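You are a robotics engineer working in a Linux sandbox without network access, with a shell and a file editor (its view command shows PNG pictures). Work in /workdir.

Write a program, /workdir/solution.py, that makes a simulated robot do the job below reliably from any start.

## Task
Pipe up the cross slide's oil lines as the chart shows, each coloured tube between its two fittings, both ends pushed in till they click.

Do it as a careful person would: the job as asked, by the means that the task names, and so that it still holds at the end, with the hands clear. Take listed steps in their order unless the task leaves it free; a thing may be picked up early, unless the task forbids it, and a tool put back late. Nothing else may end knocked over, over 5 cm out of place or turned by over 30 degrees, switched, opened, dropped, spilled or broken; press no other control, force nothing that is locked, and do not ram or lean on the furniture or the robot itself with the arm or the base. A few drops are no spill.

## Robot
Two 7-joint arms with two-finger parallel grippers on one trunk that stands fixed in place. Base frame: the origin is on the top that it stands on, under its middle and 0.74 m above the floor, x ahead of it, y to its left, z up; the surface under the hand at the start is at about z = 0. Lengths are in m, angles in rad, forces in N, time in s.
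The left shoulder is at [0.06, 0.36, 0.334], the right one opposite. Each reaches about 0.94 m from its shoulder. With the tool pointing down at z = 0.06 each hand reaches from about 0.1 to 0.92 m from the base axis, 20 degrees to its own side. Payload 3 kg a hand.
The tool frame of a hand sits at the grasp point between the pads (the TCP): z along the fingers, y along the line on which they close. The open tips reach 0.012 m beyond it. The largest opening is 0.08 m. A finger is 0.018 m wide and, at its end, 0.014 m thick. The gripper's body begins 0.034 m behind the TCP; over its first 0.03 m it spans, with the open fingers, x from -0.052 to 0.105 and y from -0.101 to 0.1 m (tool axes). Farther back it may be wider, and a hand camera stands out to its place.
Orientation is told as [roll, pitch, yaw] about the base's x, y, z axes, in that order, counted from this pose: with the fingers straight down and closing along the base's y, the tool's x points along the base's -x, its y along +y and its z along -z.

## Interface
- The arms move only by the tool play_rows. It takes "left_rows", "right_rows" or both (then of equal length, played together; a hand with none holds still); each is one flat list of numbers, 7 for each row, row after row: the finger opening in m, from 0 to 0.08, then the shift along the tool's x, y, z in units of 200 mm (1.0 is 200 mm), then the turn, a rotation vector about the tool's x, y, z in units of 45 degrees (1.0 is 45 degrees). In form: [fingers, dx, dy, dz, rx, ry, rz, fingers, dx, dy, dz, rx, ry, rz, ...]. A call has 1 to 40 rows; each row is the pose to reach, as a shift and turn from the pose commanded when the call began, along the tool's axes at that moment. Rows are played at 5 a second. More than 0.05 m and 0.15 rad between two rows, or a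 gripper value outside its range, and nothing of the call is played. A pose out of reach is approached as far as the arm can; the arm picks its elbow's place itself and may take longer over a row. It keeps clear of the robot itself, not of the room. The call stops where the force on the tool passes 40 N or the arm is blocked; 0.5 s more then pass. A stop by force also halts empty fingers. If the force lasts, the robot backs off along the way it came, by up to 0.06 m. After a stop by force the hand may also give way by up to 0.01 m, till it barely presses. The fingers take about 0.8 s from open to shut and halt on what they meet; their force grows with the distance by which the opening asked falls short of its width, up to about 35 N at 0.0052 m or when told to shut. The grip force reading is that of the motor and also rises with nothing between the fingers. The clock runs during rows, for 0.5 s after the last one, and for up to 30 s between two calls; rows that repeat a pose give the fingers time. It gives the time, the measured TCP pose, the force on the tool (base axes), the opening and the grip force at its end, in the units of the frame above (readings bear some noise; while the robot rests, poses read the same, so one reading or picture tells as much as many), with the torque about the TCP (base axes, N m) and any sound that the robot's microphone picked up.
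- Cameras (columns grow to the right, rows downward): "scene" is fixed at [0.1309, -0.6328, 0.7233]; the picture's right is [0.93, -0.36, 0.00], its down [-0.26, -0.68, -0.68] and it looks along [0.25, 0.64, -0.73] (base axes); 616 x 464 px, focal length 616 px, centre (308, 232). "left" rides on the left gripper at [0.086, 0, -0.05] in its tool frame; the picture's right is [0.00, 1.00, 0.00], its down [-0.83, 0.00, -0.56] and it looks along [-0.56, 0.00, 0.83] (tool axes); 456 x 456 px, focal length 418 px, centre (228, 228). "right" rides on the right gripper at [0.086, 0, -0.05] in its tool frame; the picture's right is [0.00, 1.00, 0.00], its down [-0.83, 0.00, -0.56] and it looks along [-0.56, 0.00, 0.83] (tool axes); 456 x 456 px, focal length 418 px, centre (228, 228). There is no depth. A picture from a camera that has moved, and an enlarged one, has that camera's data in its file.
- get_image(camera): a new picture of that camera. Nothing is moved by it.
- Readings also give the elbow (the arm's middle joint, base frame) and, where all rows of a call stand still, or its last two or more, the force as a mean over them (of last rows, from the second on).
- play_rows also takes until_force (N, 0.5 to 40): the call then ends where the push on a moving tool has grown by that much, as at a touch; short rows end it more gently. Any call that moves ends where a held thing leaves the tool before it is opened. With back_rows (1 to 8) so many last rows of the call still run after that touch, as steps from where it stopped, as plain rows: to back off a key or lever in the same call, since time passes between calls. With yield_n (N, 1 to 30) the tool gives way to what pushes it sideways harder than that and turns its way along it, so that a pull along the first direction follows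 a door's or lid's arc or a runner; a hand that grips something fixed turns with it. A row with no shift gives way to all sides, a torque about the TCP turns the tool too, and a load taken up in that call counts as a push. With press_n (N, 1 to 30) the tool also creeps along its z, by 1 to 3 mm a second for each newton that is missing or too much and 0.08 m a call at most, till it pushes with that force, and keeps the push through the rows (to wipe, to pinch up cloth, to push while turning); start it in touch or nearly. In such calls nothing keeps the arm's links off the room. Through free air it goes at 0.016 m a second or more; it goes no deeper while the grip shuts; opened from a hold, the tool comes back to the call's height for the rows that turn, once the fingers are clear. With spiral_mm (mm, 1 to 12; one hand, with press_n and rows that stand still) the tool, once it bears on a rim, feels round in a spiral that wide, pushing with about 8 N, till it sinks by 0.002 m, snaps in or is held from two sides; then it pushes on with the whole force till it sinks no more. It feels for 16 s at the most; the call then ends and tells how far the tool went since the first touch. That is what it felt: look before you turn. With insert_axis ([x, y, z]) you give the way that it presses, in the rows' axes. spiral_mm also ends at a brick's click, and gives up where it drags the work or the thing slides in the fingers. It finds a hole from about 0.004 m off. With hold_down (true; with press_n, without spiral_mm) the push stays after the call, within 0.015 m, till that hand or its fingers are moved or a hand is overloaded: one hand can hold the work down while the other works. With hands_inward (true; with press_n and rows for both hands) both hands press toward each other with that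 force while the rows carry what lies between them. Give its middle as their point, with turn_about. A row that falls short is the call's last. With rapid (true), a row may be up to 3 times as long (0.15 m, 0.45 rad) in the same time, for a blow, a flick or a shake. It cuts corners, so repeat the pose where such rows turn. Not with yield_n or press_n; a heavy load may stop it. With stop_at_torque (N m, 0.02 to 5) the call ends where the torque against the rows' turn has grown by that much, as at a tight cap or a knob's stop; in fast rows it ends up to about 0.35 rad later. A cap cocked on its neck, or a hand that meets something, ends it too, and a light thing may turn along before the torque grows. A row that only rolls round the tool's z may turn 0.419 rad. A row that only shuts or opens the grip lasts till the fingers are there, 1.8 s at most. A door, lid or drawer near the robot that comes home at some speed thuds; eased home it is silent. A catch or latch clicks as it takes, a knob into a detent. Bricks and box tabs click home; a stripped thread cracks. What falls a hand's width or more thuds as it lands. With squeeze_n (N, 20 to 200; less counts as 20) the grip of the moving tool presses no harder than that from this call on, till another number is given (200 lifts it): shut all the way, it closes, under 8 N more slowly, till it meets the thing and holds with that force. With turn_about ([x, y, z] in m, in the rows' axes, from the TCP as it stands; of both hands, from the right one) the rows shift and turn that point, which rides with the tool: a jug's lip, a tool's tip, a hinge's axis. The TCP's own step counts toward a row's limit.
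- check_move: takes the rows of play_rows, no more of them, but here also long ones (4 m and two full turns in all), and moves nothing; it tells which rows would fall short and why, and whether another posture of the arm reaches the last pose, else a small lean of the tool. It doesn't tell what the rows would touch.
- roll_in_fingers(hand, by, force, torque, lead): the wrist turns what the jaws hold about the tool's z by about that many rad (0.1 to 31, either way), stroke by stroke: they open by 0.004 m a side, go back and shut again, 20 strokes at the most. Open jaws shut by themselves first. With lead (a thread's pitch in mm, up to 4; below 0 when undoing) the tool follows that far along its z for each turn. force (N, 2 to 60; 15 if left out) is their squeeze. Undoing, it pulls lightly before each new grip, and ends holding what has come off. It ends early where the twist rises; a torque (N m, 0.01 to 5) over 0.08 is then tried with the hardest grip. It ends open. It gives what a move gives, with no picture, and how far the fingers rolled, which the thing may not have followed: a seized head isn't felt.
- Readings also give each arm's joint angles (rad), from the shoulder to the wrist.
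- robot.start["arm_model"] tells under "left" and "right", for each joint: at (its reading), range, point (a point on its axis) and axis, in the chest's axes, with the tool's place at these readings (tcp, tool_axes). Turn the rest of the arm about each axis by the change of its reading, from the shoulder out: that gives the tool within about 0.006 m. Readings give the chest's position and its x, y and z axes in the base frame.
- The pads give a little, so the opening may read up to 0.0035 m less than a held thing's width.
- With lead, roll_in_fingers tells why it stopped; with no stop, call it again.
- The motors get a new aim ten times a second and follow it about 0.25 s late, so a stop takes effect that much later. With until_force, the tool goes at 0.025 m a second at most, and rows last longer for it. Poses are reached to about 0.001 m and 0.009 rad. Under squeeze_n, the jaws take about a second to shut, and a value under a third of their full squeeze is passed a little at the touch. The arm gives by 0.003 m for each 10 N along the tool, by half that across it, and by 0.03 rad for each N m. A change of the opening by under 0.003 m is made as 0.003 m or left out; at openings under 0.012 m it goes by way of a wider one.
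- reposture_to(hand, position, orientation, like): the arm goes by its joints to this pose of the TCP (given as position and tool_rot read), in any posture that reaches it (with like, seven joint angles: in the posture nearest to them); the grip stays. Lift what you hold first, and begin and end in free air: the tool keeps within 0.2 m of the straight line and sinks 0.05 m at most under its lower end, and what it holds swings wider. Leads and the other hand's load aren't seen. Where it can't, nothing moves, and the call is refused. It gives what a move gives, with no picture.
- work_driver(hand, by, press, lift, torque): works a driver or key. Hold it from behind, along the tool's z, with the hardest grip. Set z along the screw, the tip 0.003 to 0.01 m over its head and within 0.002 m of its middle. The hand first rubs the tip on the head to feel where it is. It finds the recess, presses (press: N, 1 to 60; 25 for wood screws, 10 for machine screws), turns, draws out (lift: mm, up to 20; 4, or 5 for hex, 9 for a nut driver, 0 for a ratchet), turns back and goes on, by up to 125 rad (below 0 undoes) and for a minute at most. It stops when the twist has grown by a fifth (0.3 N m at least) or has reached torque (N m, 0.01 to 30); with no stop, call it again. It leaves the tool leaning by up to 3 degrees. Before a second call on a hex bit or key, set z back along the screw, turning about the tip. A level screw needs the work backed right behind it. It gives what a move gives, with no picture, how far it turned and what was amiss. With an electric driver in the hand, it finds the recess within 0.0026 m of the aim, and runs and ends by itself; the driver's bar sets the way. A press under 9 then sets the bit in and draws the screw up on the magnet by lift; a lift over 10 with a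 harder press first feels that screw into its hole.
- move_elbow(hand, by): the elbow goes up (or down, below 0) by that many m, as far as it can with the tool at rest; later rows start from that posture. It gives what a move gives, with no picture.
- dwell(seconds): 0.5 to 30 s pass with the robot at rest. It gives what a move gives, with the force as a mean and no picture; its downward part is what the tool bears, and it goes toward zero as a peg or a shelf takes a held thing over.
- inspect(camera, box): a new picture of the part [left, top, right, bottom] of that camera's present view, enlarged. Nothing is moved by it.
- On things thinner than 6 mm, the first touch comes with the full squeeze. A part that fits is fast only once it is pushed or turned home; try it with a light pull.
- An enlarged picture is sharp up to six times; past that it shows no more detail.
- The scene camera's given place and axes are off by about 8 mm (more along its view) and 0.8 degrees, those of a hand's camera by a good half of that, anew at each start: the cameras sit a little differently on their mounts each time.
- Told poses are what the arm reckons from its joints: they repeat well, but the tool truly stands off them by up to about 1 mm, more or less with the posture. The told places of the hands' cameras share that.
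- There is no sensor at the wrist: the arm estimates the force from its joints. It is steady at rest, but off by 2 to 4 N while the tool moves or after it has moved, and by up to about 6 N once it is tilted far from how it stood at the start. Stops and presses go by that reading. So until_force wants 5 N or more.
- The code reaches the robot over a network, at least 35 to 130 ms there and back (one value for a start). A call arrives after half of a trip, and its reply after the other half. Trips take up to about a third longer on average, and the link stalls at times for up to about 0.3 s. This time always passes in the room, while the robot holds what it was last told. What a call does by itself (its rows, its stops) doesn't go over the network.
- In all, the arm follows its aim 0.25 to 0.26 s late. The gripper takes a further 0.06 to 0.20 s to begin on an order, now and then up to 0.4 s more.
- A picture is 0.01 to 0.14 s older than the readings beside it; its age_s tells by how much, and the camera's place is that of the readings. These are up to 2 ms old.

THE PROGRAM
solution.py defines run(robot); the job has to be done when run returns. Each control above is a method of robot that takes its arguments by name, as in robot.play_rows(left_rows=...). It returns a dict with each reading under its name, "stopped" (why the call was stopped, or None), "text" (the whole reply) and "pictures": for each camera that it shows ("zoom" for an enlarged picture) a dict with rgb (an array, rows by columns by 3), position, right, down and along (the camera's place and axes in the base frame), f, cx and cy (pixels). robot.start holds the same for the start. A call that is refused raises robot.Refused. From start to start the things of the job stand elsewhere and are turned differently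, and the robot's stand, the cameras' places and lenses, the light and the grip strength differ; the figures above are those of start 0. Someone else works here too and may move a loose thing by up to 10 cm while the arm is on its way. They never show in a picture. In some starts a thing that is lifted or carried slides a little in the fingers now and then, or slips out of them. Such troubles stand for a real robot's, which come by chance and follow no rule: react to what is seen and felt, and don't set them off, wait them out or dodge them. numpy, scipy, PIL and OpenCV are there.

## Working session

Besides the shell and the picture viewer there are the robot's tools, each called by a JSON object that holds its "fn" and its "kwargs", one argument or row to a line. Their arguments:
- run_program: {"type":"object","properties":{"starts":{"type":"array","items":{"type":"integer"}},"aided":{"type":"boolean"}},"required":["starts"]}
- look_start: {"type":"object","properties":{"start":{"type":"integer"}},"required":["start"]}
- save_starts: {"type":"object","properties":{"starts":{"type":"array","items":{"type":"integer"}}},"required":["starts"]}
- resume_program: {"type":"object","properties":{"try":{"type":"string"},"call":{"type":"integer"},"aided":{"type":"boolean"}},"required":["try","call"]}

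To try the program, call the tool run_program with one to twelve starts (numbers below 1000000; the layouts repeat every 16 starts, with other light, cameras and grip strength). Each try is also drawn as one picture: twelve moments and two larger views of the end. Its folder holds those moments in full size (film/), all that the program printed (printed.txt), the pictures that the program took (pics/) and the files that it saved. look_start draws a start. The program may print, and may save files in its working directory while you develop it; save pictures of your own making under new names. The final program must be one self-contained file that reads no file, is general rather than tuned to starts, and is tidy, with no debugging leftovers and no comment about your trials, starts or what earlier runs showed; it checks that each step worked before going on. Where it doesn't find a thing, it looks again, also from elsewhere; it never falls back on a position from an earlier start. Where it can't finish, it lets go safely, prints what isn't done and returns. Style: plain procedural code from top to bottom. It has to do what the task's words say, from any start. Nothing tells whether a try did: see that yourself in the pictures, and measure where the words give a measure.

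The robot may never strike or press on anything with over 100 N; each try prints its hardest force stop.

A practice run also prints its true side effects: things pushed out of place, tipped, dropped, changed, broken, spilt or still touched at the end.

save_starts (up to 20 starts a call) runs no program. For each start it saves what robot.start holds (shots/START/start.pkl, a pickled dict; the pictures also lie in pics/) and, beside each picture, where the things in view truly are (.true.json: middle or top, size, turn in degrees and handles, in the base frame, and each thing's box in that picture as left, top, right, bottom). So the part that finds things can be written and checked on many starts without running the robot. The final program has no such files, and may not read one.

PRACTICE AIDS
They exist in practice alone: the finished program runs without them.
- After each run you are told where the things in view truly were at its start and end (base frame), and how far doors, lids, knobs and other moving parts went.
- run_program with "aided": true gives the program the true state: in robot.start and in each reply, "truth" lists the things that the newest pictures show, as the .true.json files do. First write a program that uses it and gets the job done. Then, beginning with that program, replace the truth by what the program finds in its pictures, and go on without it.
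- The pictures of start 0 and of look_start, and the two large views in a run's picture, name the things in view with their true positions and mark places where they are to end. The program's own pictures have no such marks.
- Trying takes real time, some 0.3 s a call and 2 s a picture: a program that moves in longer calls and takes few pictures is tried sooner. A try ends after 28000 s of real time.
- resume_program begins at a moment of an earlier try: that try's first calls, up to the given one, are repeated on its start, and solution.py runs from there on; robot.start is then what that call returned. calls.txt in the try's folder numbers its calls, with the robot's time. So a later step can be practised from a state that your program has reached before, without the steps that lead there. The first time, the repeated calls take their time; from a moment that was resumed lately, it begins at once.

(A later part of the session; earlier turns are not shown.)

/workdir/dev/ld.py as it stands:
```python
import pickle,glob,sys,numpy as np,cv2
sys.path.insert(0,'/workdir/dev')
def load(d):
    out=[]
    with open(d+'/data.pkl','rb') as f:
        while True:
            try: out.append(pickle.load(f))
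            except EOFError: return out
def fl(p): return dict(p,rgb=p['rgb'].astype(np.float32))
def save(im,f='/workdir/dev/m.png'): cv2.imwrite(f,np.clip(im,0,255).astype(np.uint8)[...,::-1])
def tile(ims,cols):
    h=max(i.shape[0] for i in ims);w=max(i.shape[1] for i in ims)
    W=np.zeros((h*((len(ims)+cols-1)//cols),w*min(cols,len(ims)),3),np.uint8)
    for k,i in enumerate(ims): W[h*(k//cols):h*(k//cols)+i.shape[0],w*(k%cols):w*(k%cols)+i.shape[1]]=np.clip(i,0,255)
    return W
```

```bash
cd /workdir; sed -n 850,1250p solution.py
```

```text
    top, here = fitting_top(fitting), cell.pose[hand]
    spot = free_spot(top, (0.25,), (0.0,), cell.partner[fitting], hand, hanging, 0.04, twist_and_crossing)
    start = hanging(spot)
    if here[2] < 0.4:
        travel(hand, eased(hand, raised(here, 0.45 - here[2])), speed=0.1)
    travel(hand, eased(hand, raised(start, 0.1)), eased(hand, raised(start, 0.03)), speed=0.15)
    snap('hang')  #DBG
    touched = start - np.r_[0.06 * ahead(spot.yaw), 0, 0, 0]
    travel(hand, start, raised(touched, -0.05), eased(hand, seating_pose(fitting, start[3], 0.09)), speed=0.1)
    snap('laid')  #DBG
    return spot.point, start[3]


# ---------------------------------------------------------------- from hand to hand
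# A plug that was picked off the bench lies across the fingers. The other hand takes it from behind,
# with its fingers crosswise to the first one's, so that the two grips line it up in both directions.

GIVING_TILT, TAKING_ROLL = np.radians(-47), np.radians(50)


def hand_over(giver, front, place, lean):
    """Pass the plug to the other hand, which leans so on it; tell whether that hand holds it."""
    taker, side = OTHER[giver], SIDE[giver]

    def giving(back=0.0):
        return pose_at(place, -side * np.pi / 2, GIVING_TILT, front + (-0.4 * back, 0, back))

    def taking(aside=0.0, back=0.0):
        return pose_at(place, 0.0, lean, FRONT_IN_TAKER + (aside, 0, back), side * TAKING_ROLL)

    here, level = cell.pose[giver], place[2] + 0.03
    lifted = pose_at((*here[:2], max(level - 0.06, here[2])), here[3])
    if not (travel(giver, lifted, pose_at((*place[:2], level), giving()[3]), giving(), speed=0.2) and holding(giver)):
        return False
    cell.opening[taker] = 0.04
    near = travel(taker, raised(taking(0.05, 0.16), 0.05), taking(0.05, 0.06)) and move(taker, taking(0.05), taking(), speed=0.07)
    keep('fromQ', pic=small(shoot(taker, [108, 170, 348, 410])))  #DBG
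    if near:
        set_fingers(taker, 0.0)
    if not (near and 0.010 < width(taker) < 0.016):
        set_fingers(taker, 0.04)
        move(taker, taking(0.05), taking(0.05, 0.10), speed=0.1)
        park(taker)
        return False
    set_fingers(giver, PICK_OPENING)
    move(giver, giving(0.08), speed=0.12)
    park(giver)
    cell.busy = taker
    return holding(taker)


# ---------------------------------------------------------------- pushing in

TIP_IN_TAKER = 0.010
OILER_LEAN = np.radians(-20)


def fitting_top(name):
    return placed(FITTINGS[name], cell.rig)


def anchor_of(fitting):
    """The fitting that holds the other end of this fitting's tube, or None while that end is loose."""
    return cell.partner[fitting] if cell.partner[fitting] in cell.seated else None


def lean_at(fitting):
    return OILER_LEAN if fitting == 'OUT' else 0.0


def seating_pose(fitting, yaw, height):
    """The pose that holds a plug upright with its tip so high over a fitting."""
    return pose_at(fitting_top(fitting) + (0, 0, height + TIP_IN_TAKER), yaw, lean_at(fitting), FRONT_IN_TAKER)


def bear_down(hand):
    down = axes_of(cell.pose[hand]).T @ (0, 0, -1)
    note(cell.robot.play_rows(**{hand + '_rows': [0.0] * 35}, press_n=22, spiral_mm=4, insert_axis=down.tolist()))
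    cell.calls += 1  #DBG


def press(hand, fitting, yaw):
    """From just over a fitting, push the held plug in; tell whether it clicked."""
    move(hand, seating_pose(fitting, yaw, -0.004), speed=0.012, until_force=6)
    heard = cell.reply['text']
    touch = (cell.pose[hand] - seating_pose(fitting, yaw, 0))[2]  #DBG
    bear_down(hand)
    log('PRESS', fitting, round(touch * 1000, 1), [l.replace('tool went since the first touch', '')[:60] for l in cell.reply['text'].split('\n') if not l.startswith(('left_', 'right_', 'chest', 't:', 'truth')) and 'allow' not in l and 'it sank and' not in l], np.round((cell.pose[hand] - seating_pose(fitting, yaw, -0.01))[:3] * 1000, 1), width(hand))  #DBG
    return 'heard: snap' in heard + cell.reply['text']


def release(hand, fitting):
    """Let a seated plug go. The fingers spread as they rise, so that its tube slides off them."""
    set_fingers(hand, PICK_OPENING)
    here = cell.pose[hand]
    move(hand, raised(here, 0.02), speed=0.1)
    spread = fitting_top(fitting) + (0, 0, 0.02) + np.outer((-0.05, -0.035, 0.035, 0.05), axes_of(here)[:, 1])
    set_fingers(hand, 0.07 if clearance(spread, fitting) > 0.008 else 0.04)
    move(hand, raised(here, 0.08), speed=0.05)
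    travel(hand, eased(hand, raised(here, 0.16)), speed=0.12)


def sweep(hand, fitting, yaw, radius):
    """Circle outward with the plug's tip, to shove aside a tube that lies across the fitting."""
    middle = seating_pose(fitting, yaw, 0.002)
    circle = []
    for angle in np.arange(0, 4 * np.pi, np.pi / 6):
        pose = middle + np.r_[radius * min(angle / (2 * np.pi), 1) * ahead(angle), 0, 0, 0]
        while hand_clearance(pose, fitting) < 0.002 and np.linalg.norm(pose - middle) > 0.002:
            pose = middle + 0.8 * (pose - middle)
        circle.append(pose)
    move(hand, middle, *circle, raised(middle, 0.004), speed=0.05)


def push_in(hand, fitting, yaw):
    """Bring the held plug to a fitting and seat it; tell whether it clicked."""
    over = eased(hand, seating_pose(fitting, yaw, 0.10))
    if not (travel(hand, over, speed=0.15) and move(hand, seating_pose(fitting, yaw, 0.04), seating_pose(fitting, yaw, 0.007), speed=0.08)):
        return False
    for radius in (0.02, 0.03, 0.024) if fitting in cell.covered else (0.0, 0.018, 0.028):
        if radius:
            sweep(hand, fitting, yaw, radius)
        if not holding(hand):
            break
        keep('hover', pic=small(shoot(hand, [128, 240, 328, 440])), pose=cell.pose[hand], fitting=fitting)  #DBG
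        if press(hand, fitting, yaw):
            release(hand, fitting)
            snap('seated')  #DBG
            return True
        keep('failed', pic=small(shoot(hand, [128, 240, 328, 440])), pose=cell.pose[hand], fitting=fitting)  #DBG
        height = (cell.pose[hand] - seating_pose(fitting, yaw, 0.0))[2]
        move(hand, raised(cell.pose[hand], 0.006 - height), speed=0.04)
        if height < -TIP_IN_TAKER - 0.003:  # the plug has slid up in the fingers
            break
    move(hand, raised(cell.pose[hand], 0.03), over, speed=0.1)
    return False


def regrip(fitting):
    """Take hold of a seated plug, each time from another side; tell whether its hand holds it."""
    seat = cell.seated[fitting]
    grips = [seating_pose(fitting, seat.yaw + turn, seat.lift - TIP_IN_TAKER) for turn in (0.0, 0.6, -0.6, 1.1, -1.1)]
    grips = grips[:1] + [grip for grip in grips[1:] if hand_clearance(grip, fitting) > 0.003 and low_margin(seat.hand, grip) > 0]
    hand, grip = seat.hand, grips[seat.misses % len(grips)]
    cell.opening[hand] = PICK_OPENING
    if fly(hand, eased(hand, raised(grip, 0.14))) and move(hand, raised(grip, 0.04), speed=0.08):
        move(hand, grip, speed=0.02, until_force=12)
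    if distance_to(hand, grip) < 0.006:
        rows = [value for opening in (0.022, 0.018, 0.015, 0.012, 0.0, 0.0) for value in (opening, 0, 0, 0, 0, 0, 0)]
        note(cell.robot.play_rows(**{hand + '_rows': rows}, yield_n=3, squeeze_n=20))
        cell.calls += 1; log('REGRIP', fitting, width(hand), cell.reply[hand + '_gripper_force'], cell.reply[hand + '_ft_force'], cell.reply['stopped'], np.round((cell.pose[hand] - grip) * 1000))  #DBG
        set_fingers(hand, 0.0 if holding(hand) and not cell.reply['stopped'] else PICK_OPENING, squeeze_n=200)
        if holding(hand):
            return True
    seat.misses += 1
    release(hand, fitting)
    return False


def insert(hand, colour, fitting):
    """Seat the plug that a hand holds upright; lay it down again if it won't go in."""
    yaw = 0.0
    if anchor_of(fitting) is None and holding(hand):
        cell.places[colour], yaw = lay_out(hand, fitting)
    if holding(hand) and push_in(hand, fitting, yaw):
        cell.seated[fitting] = SimpleNamespace(colour=colour, hand=hand, yaw=yaw, lift=0.0, misses=0, pushed_again=False)
    else:
        set_aside(hand, None, colour, fitting)


def set_aside(hand, grasp, colour, fitting):
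    """Lay down what is left in a hand, within the length of its tube."""
    if width(hand) < 0.0007:
        let_go(hand)
    elif anchor_of(fitting):
        cell.places[colour] = put_down(hand, grasp, fitting_top(anchor_of(fitting)), (0.22, 0.18, 0.25), fitting)
    else:
        cell.places[colour] = put_down(hand, grasp, cell.places[colour], (0.12, 0.16, 0.08), fitting)


def refit(fitting):
    """Draw a seated plug and put it in anew, which also lays its tube out afresh if the other end is loose."""
    seat, popped = cell.seated[fitting], cell.popped
    if not regrip(fitting):
        return
    move(seat.hand, raised(cell.pose[seat.hand], 0.025), speed=0.03)
    if holding(seat.hand):
        del cell.seated[fitting]
        cell.popped = popped
        insert(seat.hand, seat.colour, fitting)
    else:
        seat.misses += 1
        let_go(seat.hand)


def push_home(fitting):
    """Push a plug home that stands too high. If that has not helped, a tube lies under it, and it is fitted anew."""
    seat = cell.seated[fitting]
    print('home' + fitting, end=' '); log('=====', seat.colour, 'HOME', fitting)  #DBG
    if seat.pushed_again:
        cell.covered.add(fitting)
        refit(fitting)
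    elif regrip(fitting):
        bear_down(seat.hand)
        release(seat.hand, fitting)
        seat.pushed_again = True


# ---------------------------------------------------------------- checking the seats
# A plug's outline is fitted to enlarged pictures from several sides, each lined up by the outline of the fitting.

CHECK_VIEWS = (('left', -0.9, -0.2), ('left', -0.3, -0.05), ('right', 0.3, -0.05), ('right', 0.9, -0.2))


def hexagon_edges(radius, low, high, spin):
    """Short pieces of the edges of an upright hexagon, as pairs of ends."""
    corners = np.array([radius * ahead(spin + turn) for turn in np.radians(np.arange(0, 361, 60))])
    foot, head = corners + (0, 0, low), corners + (0, 0, high)
    edges = ((foot[:-1], foot[1:]), (head[:-1], head[1:]), (foot[1:], head[1:]))
    lines = np.concatenate([np.linspace(start, end, 5, axis=1) for start, end in edges])
    return np.stack([lines[:, :-1], lines[:, 1:]], 2).reshape(-1, 2, 3)


def with_slopes(picture, point):
    """The picture, with the change of its colours for each millimetre at a point."""
    per_mm = np.float32(0.001 * picture['f'] / np.linalg.norm(picture['eye'] - point))
    soft = cv2.GaussianBlur(np.log(picture['rgb'] + 20), (0, 0), 0.25 * float(per_mm))
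    return dict(picture, slopes=[per_mm * np.gradient(soft, axis=axis) for axis in (1, 0)])


def outline_fit(picture, top, edges, shifts, leans):
    """How well the near edges of a solid on a fitting show, for each of some shifts and leans."""
    middles, sight = edges.mean(1), (picture['eye'] - top)[:2]
    near = middles[:, :2] @ sight > -0.35 * np.linalg.norm(sight) * np.linalg.norm(middles[:, :2], axis=1)
    along = np.diff(project(picture, top + edges[near]), axis=1)[:, 0]
    along /= np.linalg.norm(along, axis=1, keepdims=True)
    points = top + middles[near] + shifts[:, None] + leans[:, None] * (middles[near, 2:] + 0.004)
    pixels = (project(picture, points) - 0.5).astype(np.float32)
    right, down = (cv2.remap(slope, pixels, None, cv2.INTER_LINEAR) for slope in picture['slopes'])
    across = np.linalg.norm(right * along[:, 1:] - down * along[:, :1], axis=2)
    askew = np.linalg.norm(right * along[:, :1] + down * along[:, 1:], axis=2)
    return ((across - askew) / (across + askew + 0.25)).mean(1)


def seat_state(pictures, top):
    """How plainly a plug shows in a fitting, and how far it stands out of it."""
    slips, leans = (level_grid((0, 0), half, step, 0.0).reshape(-1, 3) for half, step in ((0.0026, 0.0002), (0.12, 0.024)))
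    lifts, leans = map(np.array, zip(*product(np.arange(-0.001, 0.0081, 0.0005)[:, None] * (0, 0, 1), leans)))
    fitting = hexagon_edges(0.0085, -0.0087, 0.0, cell.rig[3] + np.pi / 6)
    plugs = [hexagon_edges(0.0068, 0.0009, 0.0219, spin) for spin in np.radians(np.arange(0, 60, 7.5))]
    fits, weights = [], []
    for picture in pictures:
        picture = with_slopes(picture, top)
        lined_up = outline_fit(picture, top, fitting, slips, 0 * slips)
        fits.append([outline_fit(picture, top + slips[lined_up.argmax()], plug, lifts, leans) for plug in plugs])
        weights.append(max(lined_up.max(), 0.01) ** 2)
    fit = np.average(fits, 0, weights).max(0)
    return fit.max(), lifts[fit.argmax(), 2]


def check_seats():
    """Look at the seated plugs; forget those that are out, and give the fittings where one stands too high."""
    pictures = {name: [] for name in cell.seated}
    for hand, yaw, tilt in CHECK_VIEWS[::-1 if cell.busy == 'right' else 1]:
        cell.opening[hand] = 0.08
        fly(hand, eased(hand, view_pose(placed((0.07, 0, 0.05), cell.rig), 0.35, yaw, tilt)))
        keep('whole', pic=small(shoot(hand)), truth=cell.reply.get('truth'))  #DBG
        for name in pictures:
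            pictures[name].append(enlarged(hand, fitting_top(name) + (0, 0, 0.01), 0.03))
    keep('check', pics={n: [small(p) for p in v] for n, v in pictures.items()}, seated={n: s.colour for n, s in cell.seated.items()}, rig=cell.rig, truth=cell.reply.get('truth'))  #DBG
    states = {name: seat_state(views, fitting_top(name)) for name, views in pictures.items()}
    log('CHECK', ' '.join(f'{n}:{s[0]:.2f}/{s[1] * 1000:.1f}' for n, s in states.items()))  #DBG
    print('check', *[f'{n}:{s[0]:.2f}/{s[1] * 1000:.1f}' for n, s in states.items() if s[0] < 0.3 or s[1] > 0.0012], end='; ')  #DBG
    for name, (plainness, lift) in states.items():
        cell.seated[name].lift = lift
        if plainness < 0.19:
            del cell.seated[name]
    cell.popped = False
    return [name for name, seat in cell.seated.items() if seat.lift > 0.0012]


# ---------------------------------------------------------------- the job

PATIENCE = 2200


def find_grasp(colour, fitting):
    """A way to take a loose plug, or else the tube: first where it should be, then from all round."""
    place, anchor = cell.places[colour], anchor_of(fitting)
    around = fitting_top(anchor)[1] + np.array([-0.2, 0, 0.2]) if anchor else cell.rig[1] + SURVEY_ASIDES
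    views = [(x, y, yaw) for x, yaw in ((0.28, 0.0), (0.42, 0.5)) for y in sorted(around, key=lambda y: abs(y - place[1]))]
    for x, y, yaw in [(*place[:2], 0.0), *views[:3 if anchor else None]]:
        picture = look_down(x, y, yaw, colour)
        plugs = [plug for plug in on_bench(picture, colour) if not anchor or np.linalg.norm(plug.point - fitting_top(anchor)) < 0.36]
        choice = choose_grasp(plugs[:1 if anchor else 2], fitting)
        if not choice and not anchor:
            stretches = [find for find in on_bench(picture, colour, tube_score) if abs(find.point[1] - cell.rig[1]) < 0.55]
            choice = choose_grasp([find for find in stretches if find.score > 0.5][:20], fitting)
        if choice:
            return choice
    return None


def passing_place(anchor):
    """Where to change hands: high enough for a free tube to hang, or just behind the end that is seated."""
    if anchor is None:
        return np.array([cell.rig[0] - 0.03, 0.0, 0.48])
    x, y, z = fitting_top(anchor)
    y = np.clip(y, -0.08, 0.22)
    return np.array([max(x + 0.05, 0.37 + 0.4 * max(y - 0.1, 0)), y, z + 0.18])


def fit_end(colour, fitting):
    """One try at bringing a loose end of a tube into a fitting; tell whether there was anything to try."""
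    choice, anchor = find_grasp(colour, fitting), anchor_of(fitting)
    if choice is None:
        cell.failures.clear()
        if anchor:
            refit(anchor)
        return anchor is not None
    find, giver, grasp = choice
    cell.places[colour] = find.point
    front = pick(giver, find, grasp)
    if front is None:
        return True
    if grasp in GIVING_GRASPS and hand_over(giver, front, passing_place(anchor), lean_at(fitting)):
        insert(OTHER[giver], colour, fitting)
    elif grasp in GIVING_GRASPS or anchor:
        set_aside(cell.busy, grasp if cell.busy == giver else None, colour, fitting)
    else:
        cell.places[colour] = put_down(giver, grasp, find.point, (0.22, 0.18, 0.25) if find.is_plug else (0.28, 0.22, 0.34), fitting)
    return True


def connect(colour, ends):
    """Seat both ends of a tube, the one at the oiler or else the one at the manifold first."""
    for _ in range(14):
        empty = [name for name in ends if name not in cell.seated]
        if not empty or cell.reply['t'] > PATIENCE:
            break
        cell.colour = colour; log('=====', colour, empty[0])  #DBG
        if not fit_end(colour, empty[0]):
            print(colour[0] + '??', end=' ')  #DBG
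            break
        print(colour[0] + empty[0] + '-+'[empty[0] in cell.seated] + str(round(cell.reply['t'])) + 'pop' * cell.popped, end=' ')  #DBG
        if cell.popped:
            check_seats()


def pipe_up():
    """Do the job; give what is left undone, in words."""
    for hand in HANDS:
        park(hand)
    if not (find_rig() or find_rig()):
        return 'no tube is fitted, since the fittings were not found'
    lines = read_chart()
    if lines is None:
        return 'no tube is fitted, since the chart could not be read'
    if lines != {'red': ('OUT', 'IN'), 'yellow': ('1', 'WAY'), 'green': ('2', 'GIB'), 'white': ('3', 'NUT'), 'orange': ('4', 'STOP'), 'black': ('5', 'SCREW')}: print('CHART', lines)  #DBG
    cell.partner = {near: far for ends in lines.values() for near, far in (ends, ends[::-1])}
    cell.places = survey()
    nearest_first = sorted(lines, key=lambda colour: abs(cell.places[colour][1] - cell.rig[1]))
    too_high = []
    for _ in range(6):
        for fitting in too_high:
            push_home(fitting)
        for colour in nearest_first:
            connect(colour, lines[colour])
        too_high = check_seats()
        undone = [f'the {colour} tube is not home in {name}' for colour, ends in lines.items() for name in ends
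                  if name in too_high or name not in cell.seated]
        if not undone: break  #DBG
        if cell.reply['t'] > PATIENCE + 100: break  #DBG
        if not undone:
            break
    return ', '.join(undone)


def stand_clear():
    """Let down whatever is still held, and park both hands."""
    for hand in sorted(HANDS, key=lambda hand: hand != cell.busy):
        if cell.opening[hand] == 0:
            move(hand, raised(cell.pose[hand], min(0.08 - cell.pose[hand][2], 0)), speed=0.025, until_force=6)
            let_go(hand)
        park(hand)


def run(robot):
    begin(robot)
    try:
        undone = pipe_up()
    except robot.Refused as refusal:
        undone = f'the lines at {[name for name in FITTINGS if name not in cell.seated]}, since a call was refused: {refusal}'
    stand_clear()
    print(f'Not done: {undone}.' if undone else 'All six lines are piped up.')
```

```bash
cd /workdir/dev; cat r4.py; cat mkres.py; cat build.sh; ls ../runs | tail -20
```

```text
def run(robot):
    restore(robot)
    cell.busy = 'left'; cell.opening['left'] = 0.07
    for n in range(3):
        high = check_seats()
        if not high: break
        for fitting in high:
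            cell.seated[fitting].pushed_again = True
            push_home(fitting)
    stand_clear()
import sys,subprocess,re
from ld import *
D={}
for name in sys.argv[2:]:
    run,call=name.split(':'); call=int(call)
    e=[e for e in load('/workdir/runs/'+run) if e['tag']=='rig'][0]
    t=[float(l.split()[1]) for l in open(f'/workdir/runs/{run}/calls.txt') if l.split()[0]==str(call)][0]
    seats={};colour=None;last=None
    for l in open(f'/workdir/runs/{run}/log.txt'):
        if int(l[1:].split()[0])>call: break
        if '=====' in l: colour=l.split()[3]
        m=re.search(r'\] (left|right) to (\[[^\]]*\])',l)
        if m: last=(m[1],eval(m[2])[3])
        if ' PRESS ' in l and 'snap' in l: seats[l.split()[3]]=(colour,*last)
    D[t]=dict(run=run,call=call,rig=e['rig'].tolist(),mount={h: v.tolist() for h, v in e['mount'].items()},seats=seats)
head=f'''

LIMIT = 99999
STATES = {D}
def restore(robot):
    begin(robot)
    s = STATES[min(STATES, key=lambda t: abs(t - robot.start['t']))]
    cell.calls = s['call']
    cell.rig = np.array(s['rig'])
    cell.mount = {{h: np.array(v) for h, v in s['mount'].items()}}
    cell.seated = {{n: SimpleNamespace(colour=c, hand=h, yaw=y, lift=0.0, misses=0, pushed_again=False) for n, (c, h, y) in s['seats'].items()}}
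    cell.lines = {{'red': ('OUT', 'IN'), 'yellow': ('1', 'WAY'), 'green': ('2', 'GIB'), 'white': ('3', 'NUT'), 'orange': ('4', 'STOP'), 'black': ('5', 'SCREW')}}
    cell.partner = {{a: b for ends in cell.lines.values() for a, b in (ends, ends[::-1])}}
    cell.places = {{c: cell.rig[:3] for c in COLOURS}}
    cell.colour = 'red'
    return s['run']
def truth(colour, hand):
    r = cell.robot.get_image(camera=hand)
    return [t['centre'] for t in r.get('truth', []) if t['name'] == colour + ' tube end']
'''
open('er.py','w').write(head+open(sys.argv[1]).read())
subprocess.run(['./build.sh','er.py'])
print(D)
#!/bin/bash
cd /workdir/dev; cat src.py part2.py chart.py part3.py ${1:-e0.py} > ../solution.py; cp ../solution.py s2.py; python -c "import s2"
021_start6
021_start9
022_start13
023_start13
024_start13
025_start13
026_start13
027_start15
028_start32
028_start33
028_start34
028_start35
028_start36
028_start38
028_start39
028_start40
028_start41
028_start44
028_start45
028_start47
```

```bash
cd /workdir/dev; python mkres.py r4.py 028_start44:518; tail -15 ../solution.py
```

```text
{1127.0: {'run': '028_start44', 'call': 518, 'rig': [0.31859324949166445, 0.15064862622341205, -2.1067057104561207e-06, -0.0035599592205538544], 'mount': {'left': [-0.007337180192631833, -0.002014782766608203, 0.00028741068379514094, 0.004908177497334557, -0.002845444862384569, -0.0038322115421839187], 'right': [0.0028943395946656046, 0.0011058698056761193, 0.004676219404098286, -0.0004673141515668478, -0.00820920318937435, 0.00539244515710363]}, 'seats': {'5': ('black', 'right', 1.0), 'SCREW': ('black', 'left', 0.0), '1': ('yellow', 'right', 1.0), 'WAY': ('yellow', 'left', 0.0), '4': ('orange', 'right', 1.0), 'STOP': ('orange', 'left', 0.0), 'OUT': ('red', 'right', 0.0), 'IN': ('red', 'right',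 0.0), '3': ('white', 'right', 1.0), 'NUT': ('white', 'left', 0.0), '2': ('green', 'right', 1.0), 'GIB': ('green', 'left', 0.0)}}}
    cell.colour = 'red'
    return s['run']
def truth(colour, hand):
    r = cell.robot.get_image(camera=hand)
    return [t['centre'] for t in r.get('truth', []) if t['name'] == colour + ' tube end']
def run(robot):
    restore(robot)
    cell.busy = 'left'; cell.opening['left'] = 0.07
    for n in range(3):
        high = check_seats()
        if not high: break
        for fitting in high:
            cell.seated[fitting].pushed_again = True
            push_home(fitting)
    stand_clear()
```

{"fn": "resume_program", "kwargs": {
  "try": "028_start44",
  "call": 518
}}

```text
start 44: the program ran to its end; ended at 1261 s after 111 calls; force stops 8, the hardest at 42 N; side effects: none; picture: runs/029_start44/film.png
truly, at the start (base frame, m): red oil tube middle [0.437, -0.232, 0.003]; red tube end middle [0.358, -0.156, 0.006], turned -120.0 degrees; red tube end middle [0.333, -0.2, 0.006], turned -120.0 degrees; yellow oil tube middle [0.386, 0.393, 0.003]; yellow tube end middle [0.277, 0.361, 0.006], turned -63.0 degrees; yellow tube end middle [0.31, 0.322, 0.006], turned -66.0 degrees; green oil tube middle [0.301, -0.257, 0.003]; white oil tube middle [0.294, 0.51, 0.003]; white tube end middle [0.208, 0.557, 0.006], turned -123.0 degrees; white tube end middle [0.18, 0.516, 0.006], turned -123.0 degrees; orange oil tube middle [0.4, 0.436, 0.004]; orange tube end middle [0.302, 0.48, 0.006], turned -102.0 degrees; orange tube end middle [0.292, 0.445, 0.006], turned -104.0 degrees; black oil tube middle [0.469, -0.084, 0.003]; black tube end middle [0.368, -0.043, 0.006], turned -99.0 degrees; black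 tube end middle [0.36, -0.092, 0.006], turned -99.0 degrees
truly, at the end (base frame, m): red oil tube middle [0.35, 0.178, 0.057]; red tube end middle [0.418, 0.288, 0.045], turned -92.0 degrees; yellow oil tube middle [0.428, 0.214, 0.064]; yellow tube end middle [0.319, 0.209, 0.044], turned -120.0 degrees; yellow tube end middle [0.494, 0.137, 0.058], turned 25.0 degrees; green oil tube middle [0.321, -0.349, 0.004]; green tube end middle [0.352, -0.251, 0.006], turned 172.0 degrees; green tube end middle [0.414, -0.314, 0.007], turned 108.0 degrees; white oil tube middle [0.364, 0.045, 0.038]; white tube end middle [0.319, 0.13, 0.044], turned -122.0 degrees; white tube end middle [0.309, -0.096, 0.006], turned -44.0 degrees; orange oil tube middle [0.384, 0.047, 0.022]; orange tube end middle [0.302, 0.117, 0.03], turned 161.0 degrees; orange tube end middle [0.417, -0.13, 0.006], turned 12.0 degrees; black oil tube middle [0.413, 0.099, 0.066]; black tube end middle [0.319, 0.05, 0.044], turned -122.0 degrees
check 4:0.12/5.5 STOP:0.09/-1.0 OUT:0.11/3.0 IN:0.09/3.5 3:0.44/4.5 NUT:0.11/-1.0 2:0.10/3.5 GIB:0.09/3.0; home3 check;
```

```bash
cd /workdir/dev; ./build.sh; cat ../runs/029_start44/log.txt | cut -c1-230
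```

```text
[519 1161] left to [0.355, 0.249, 0.2623, -0.9, -0.2] miss [0, 0, 0, 0, 4, 2] q [0.12, -0.78, 0.23, 2.98, 0.38, 0.8, -0.85] F [0.5, -1.3, 0.2] w 0.0801  ['stops so far: 8, the hardest at 42 N']
[533 1165] left to [0.2711, 0.1867, 0.2833, -0.3, -0.05] miss [0, 0, 0, -5, -4, 0] q [0.16, -1.06, 0.56, 2.95, 0.52, 1.17, -0.04] F [-0.5, -0.3, -0.9] w 0.0801  ['stops so far: 8, the hardest at 42 N']
[547 1171] left to [0.4, 0.58, 0.38, 0.0, 0.5985] miss [-1, 1, -1, 6, 3, -2] q [-0.45, -0.12, 0.0, 2.06, -0.24, 1.75, -0.42] F [-0.3, -2.6, -0.5] w 0.0801  ['stops so far: 8, the hardest at 42 N']
[548 1175] right to [0.2711, 0.114, 0.2833, 0.3, -0.05] miss [-1, 0, 0, 2, 1, -3] q [0.28, -0.07, 0.87, 2.26, 0.02, 0.9, 0.84] F [-1.5, 0.9, -1.5] w 0.0798  ['stops so far: 8, the hardest at 42 N']
[562 1179] right to [0.2913, 0.0278, 0.2623, 0.9, -0.2] miss [0, 0, 0, -5, -6, 2] q [0.45, -0.33, 0.61, 2.62, 0.28, 0.6, -0.05] F [0.1, 0.9, -0.7] w 0.0798  ['stops so far: 8, the hardest at 42 N']
[575 1179] CHECK 5:0.52/0.0 SCREW:0.60/0.0 1:0.50/0.0 WAY:0.49/0.0 4:0.12/5.5 STOP:0.09/-1.0 OUT:0.11/3.0 IN:0.09/3.5 3:0.44/4.5 NUT:0.11/-1.0 2:0.10/3.5 GIB:0.09/3.0
[575 1179] ===== white HOME 3
[576 1189] right to [0.3185, 0.1306, 0.2005, 1.0, 0.0] miss [0, 0, -1, 5, 5, 0] q [0.43, 0.25, 0.67, 2.18, -0.22, 0.78, 0.24] F [0.2, 0.7, 0.2] w 0.0262  ['stops so far: 8, the hardest at 42 N']
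[577 1192] right to [0.3185, 0.1306, 0.1005, 1.0, 0.0] miss [0, 0, 0, -4, -2, -4] q [0.5, 0.47, 0.56, 2.18, -0.45, 0.6, 0.4] F [-0.8, 0.7, 1.0] w 0.0262  ['stops so far: 8, the hardest at 42 N']
[578 1195] right to [0.3185, 0.1306, 0.0605, 1.0, 0.0] miss [0, 0, 1, 3, -4, 3] q [0.55, 0.56, 0.5, 2.17, -0.52, 0.53, 0.44] F [-0.2, 1.4, 3.3] w 0.0262  ['stops so far: 8, the hardest at 42 N']
[579 1197] REGRIP 3 0.0115 15.2 [-0.8, 0.7, 2.1] None [-0.0, 0.0, 1.0, -4.0, -5.0, 7.0]
[580 1198] right fingers 0.0 0.0112 35.4 [-0.8, 0.6, 2.5]
[581 1200] right to [0.3182, 0.1308, 0.0866, 1.003, -0.004] miss [0, 0, -1, 2, -1, 0] q [0.52, 0.5, 0.54, 2.18, -0.47, 0.56, 0.4] F [-0.2, 0.5, -0.6] w 0.0112  ['stops so far: 8, the hardest at 42 N']
[581 1200] spot [0.3272, -0.1192] 92 [0.074, 0.12, 0.331, 0.064, 0.25, 0.0, 0.022]
[582 1206] right to [0.3181, 0.1305, 0.45, 1.005, -0.005] miss [0, 2, 1, 0, 2, 0] q [0.35, -0.03, 0.73, 1.79, 0.03, 1.37, 0.06] F [0.7, 0.3, 0.3] w 0.0112  ['stops so far: 8, the hardest at 42 N']
[583 1209] right to [0.3483, -0.1497, 0.336, 1.0, 0.0] miss [0, -1, 1, -2, 2, -2] q [0.28, -0.64, 0.32, 2.63, 0.2, 1.13, -0.55] F [-0.6, -0.7, 0.3] w 0.0112  ['stops so far: 8, the hardest at 42 N']
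[584 1209] scene hang [] [0.3481, -0.151, 0.3367, 0.998]
[585 1214] right to [0.3185, 0.1306, 0.156, 1.0, 0.0] miss [0, 0, 0, 0, 3, -2] q [0.47, 0.34, 0.61, 2.19, -0.31, 0.69, 0.3] F [0.2, 0.6, 0.8] w 0.0112  ['stops so far: 8, the hardest at 42 N']
[586 1214] scene laid [] [0.3185, 0.1307, 0.1557, 1.0]
[587 1215] right to [0.3185, 0.1306, 0.166, 1.0, 0.0] miss [0, 1, 0, -2, 3, -2] q [0.46, 0.32, 0.62, 2.19, -0.29, 0.71, 0.29] F [0.3, 0.3, -0.7] w 0.0112  ['stops so far: 8, the hardest at 42 N']
[588 1218] right to [0.3185, 0.1306, 0.073, 1.0, 0.0] miss [0, 0, 0, -2, -7, 4] q [0.55, 0.53, 0.51, 2.18, -0.49, 0.54, 0.42] F [-0.4, 0.1, 0.7] w 0.0112  ['stops so far: 8, the hardest at 42 N']
[589 1223] right to [0.3185, 0.1306, 0.072, 1.0, 0.0] miss [0, 0, 0, -2, 4, -2] q [0.56, 0.53, 0.5, 2.17, -0.48, 0.55, 0.42] F [-0.1, 2.3, 0.6] w 0.0112  ['stops so far: 8, the hardest at 42 N']
[591 1225] right to [0.3185, 0.1306, 0.062, 1.0, 0.0] miss [0, 0, 2, 9, 4, -2] q [0.57, 0.55, 0.48, 2.17, -0.5, 0.54, 0.42] F [-2.5, -2.2, 4.2] w 0.0112  ['stops so far: 8, the hardest at 42 N']
[592 1229] PRESS 3 -1.9 ['the right : [0.0005, 0.0, -0.0075]', 'heard: snap', 'stops so far: 8, the hardest at 42 N'] [0.4, 0.1, 0.7] 0.0112
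[593 1230] right fingers 0.026 0.0262 0.0 [-0.6, 0.5, -0.2]
[594 1232] right to [0.3189, 0.1307, 0.0766, 1.009, -0.002] miss [0, 0, 0, 0, 0, 0] q [0.56, 0.52, 0.5, 2.18, -0.48, 0.55, 0.4] F [-0.6, 2.0, -0.4] w 0.0262  ['stops so far: 8, the hardest at 42 N']
[595 1233] right fingers 0.07 0.07 0.1 [-0.7, 1.9, -0.4]
[596 1236] right to [0.3189, 0.1307, 0.1366, 1.009, -0.002] miss [0, 0, 1, 0, -1, 0] q [0.49, 0.38, 0.59, 2.2, -0.35, 0.65, 0.32] F [-1.7, 0.5, -0.3] w 0.07  ['stops so far: 8, the hardest at 42 N']
[597 1238] right to [0.3189, 0.1307, 0.2166, 1.009, -0.002] miss [0, 0, 0, 0, -1, 0] q [0.42, 0.21, 0.68, 2.17, -0.19, 0.81, 0.21] F [0.1, 0.1, -1.4] w 0.07  ['stops so far: 8, the hardest at 42 N']
[598 1238] scene seated [] [0.319, 0.1309, 0.2162, 1.009]
[599 1240] right to [0.2913, 0.0278, 0.2623, 0.9, -0.2] miss [0, -1, 1, -5, -3, 4] q [0.44, -0.34, 0.62, 2.62, 0.29, 0.61, -0.07] F [-1.9, 0.3, 1.4] w 0.0801  ['stops so far: 8, the hardest at 42 N']
[606 1242] right to [0.2711, 0.114, 0.2833, 0.3, -0.05] miss [0, 1, -2, 7, 1, -5] q [0.26, -0.06, 0.9, 2.26, 0.01, 0.89, 0.84] F [0.5, 1.5, 0.2] w 0.0801  ['stops so far: 8, the hardest at 42 N']
[613 1248] right to [0.4, -0.58, 0.38, 0.0, 0.5985] miss [-1, 0, 1, -4, -1, -2] q [-0.21, -0.13, -0.23, 2.06, -0.26, 1.76, -0.39] F [-0.7, 1.4, 0.3] w 0.0801  ['stops so far: 8, the hardest at 42 N']
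[614 1251] left to [0.2711, 0.1867, 0.2833, -0.3, -0.05] miss [0, 0, 0, 2, -4, 2] q [0.22, -1.03, 0.52, 2.96, 0.47, 1.14, 0.01] F [-0.9, -0.9, -0.3] w 0.0801  ['stops so far: 8, the hardest at 42 N']
[621 1254] left to [0.355, 0.249, 0.2623, -0.9, -0.2] miss [0, 0, 0, -3, -3, -5] q [0.18, -0.78, 0.17, 2.98, 0.34, 0.79, -0.82] F [-0.8, -1.6, 0.3] w 0.0801  ['stops so far: 8, the hardest at 42 N']
[627 1254] CHECK 5:0.55/0.0 SCREW:0.60/0.0 1:0.51/-0.5 WAY:0.48/0.0 3:0.46/0.0
[628 1260] left to [0.4, 0.58, 0.38, 0.0, 0.5985] miss [0, -1, 2, -2, -1, 6] q [-0.45, -0.13, 0.01, 2.06, -0.25, 1.75, -0.42] F [-0.6, -3.7, -1.5] w 0.0801  ['stops so far: 8, the hardest at 42 N']
[629 1261] right to [0.4, -0.58, 0.38, 0.0, 0.5985] miss [0, -1, 1, 5, 4, 3] q [-0.2, -0.12, -0.22, 2.05, -0.26, 1.76, -0.4] F [-1.1, -0.4, -0.5] w 0.0801  ['stops so far: 8, the hardest at 42 N']
```

View /workdir/runs/029_start44/film.png

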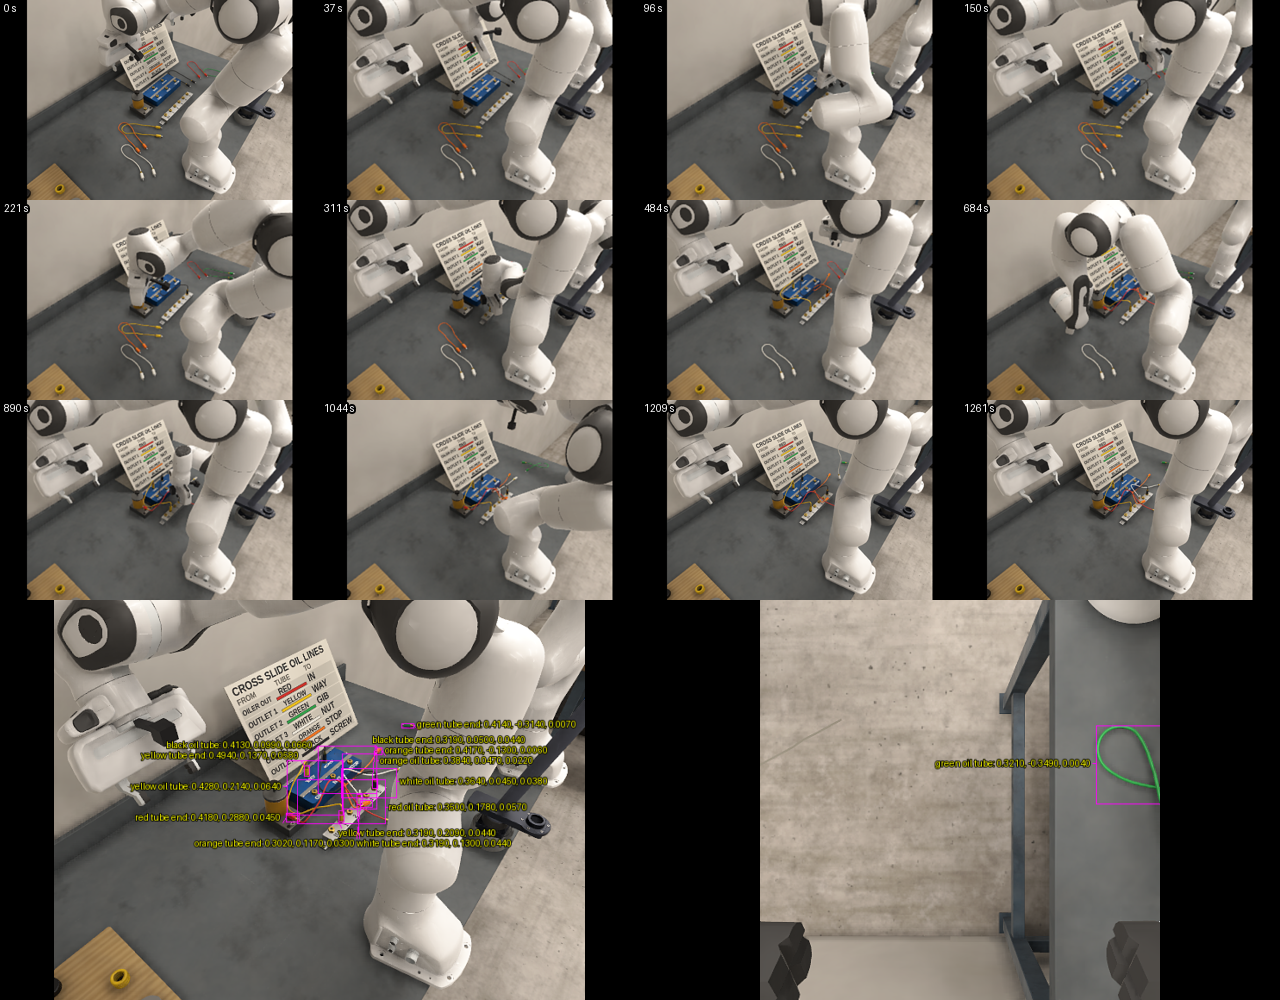

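```bash
cd /workdir/dev; ./build.sh; tail -12 ../solution.py; mkdir -p old/v30; cp src.py part2.py chart.py part3.py old/v30/; cp ../solution.py old/v30_solution.py
```

```text
            let_go(hand)
        park(hand)


def run(robot):
    begin(robot)
    try:
        undone = pipe_up()
    except robot.Refused as refusal:
        undone = f'the lines at {[name for name in FITTINGS if name not in cell.seated]}, since a call was refused: {refusal}'
    stand_clear()
    print(f'Not done: {undone}.' if undone else 'All six lines are piped up.')
```

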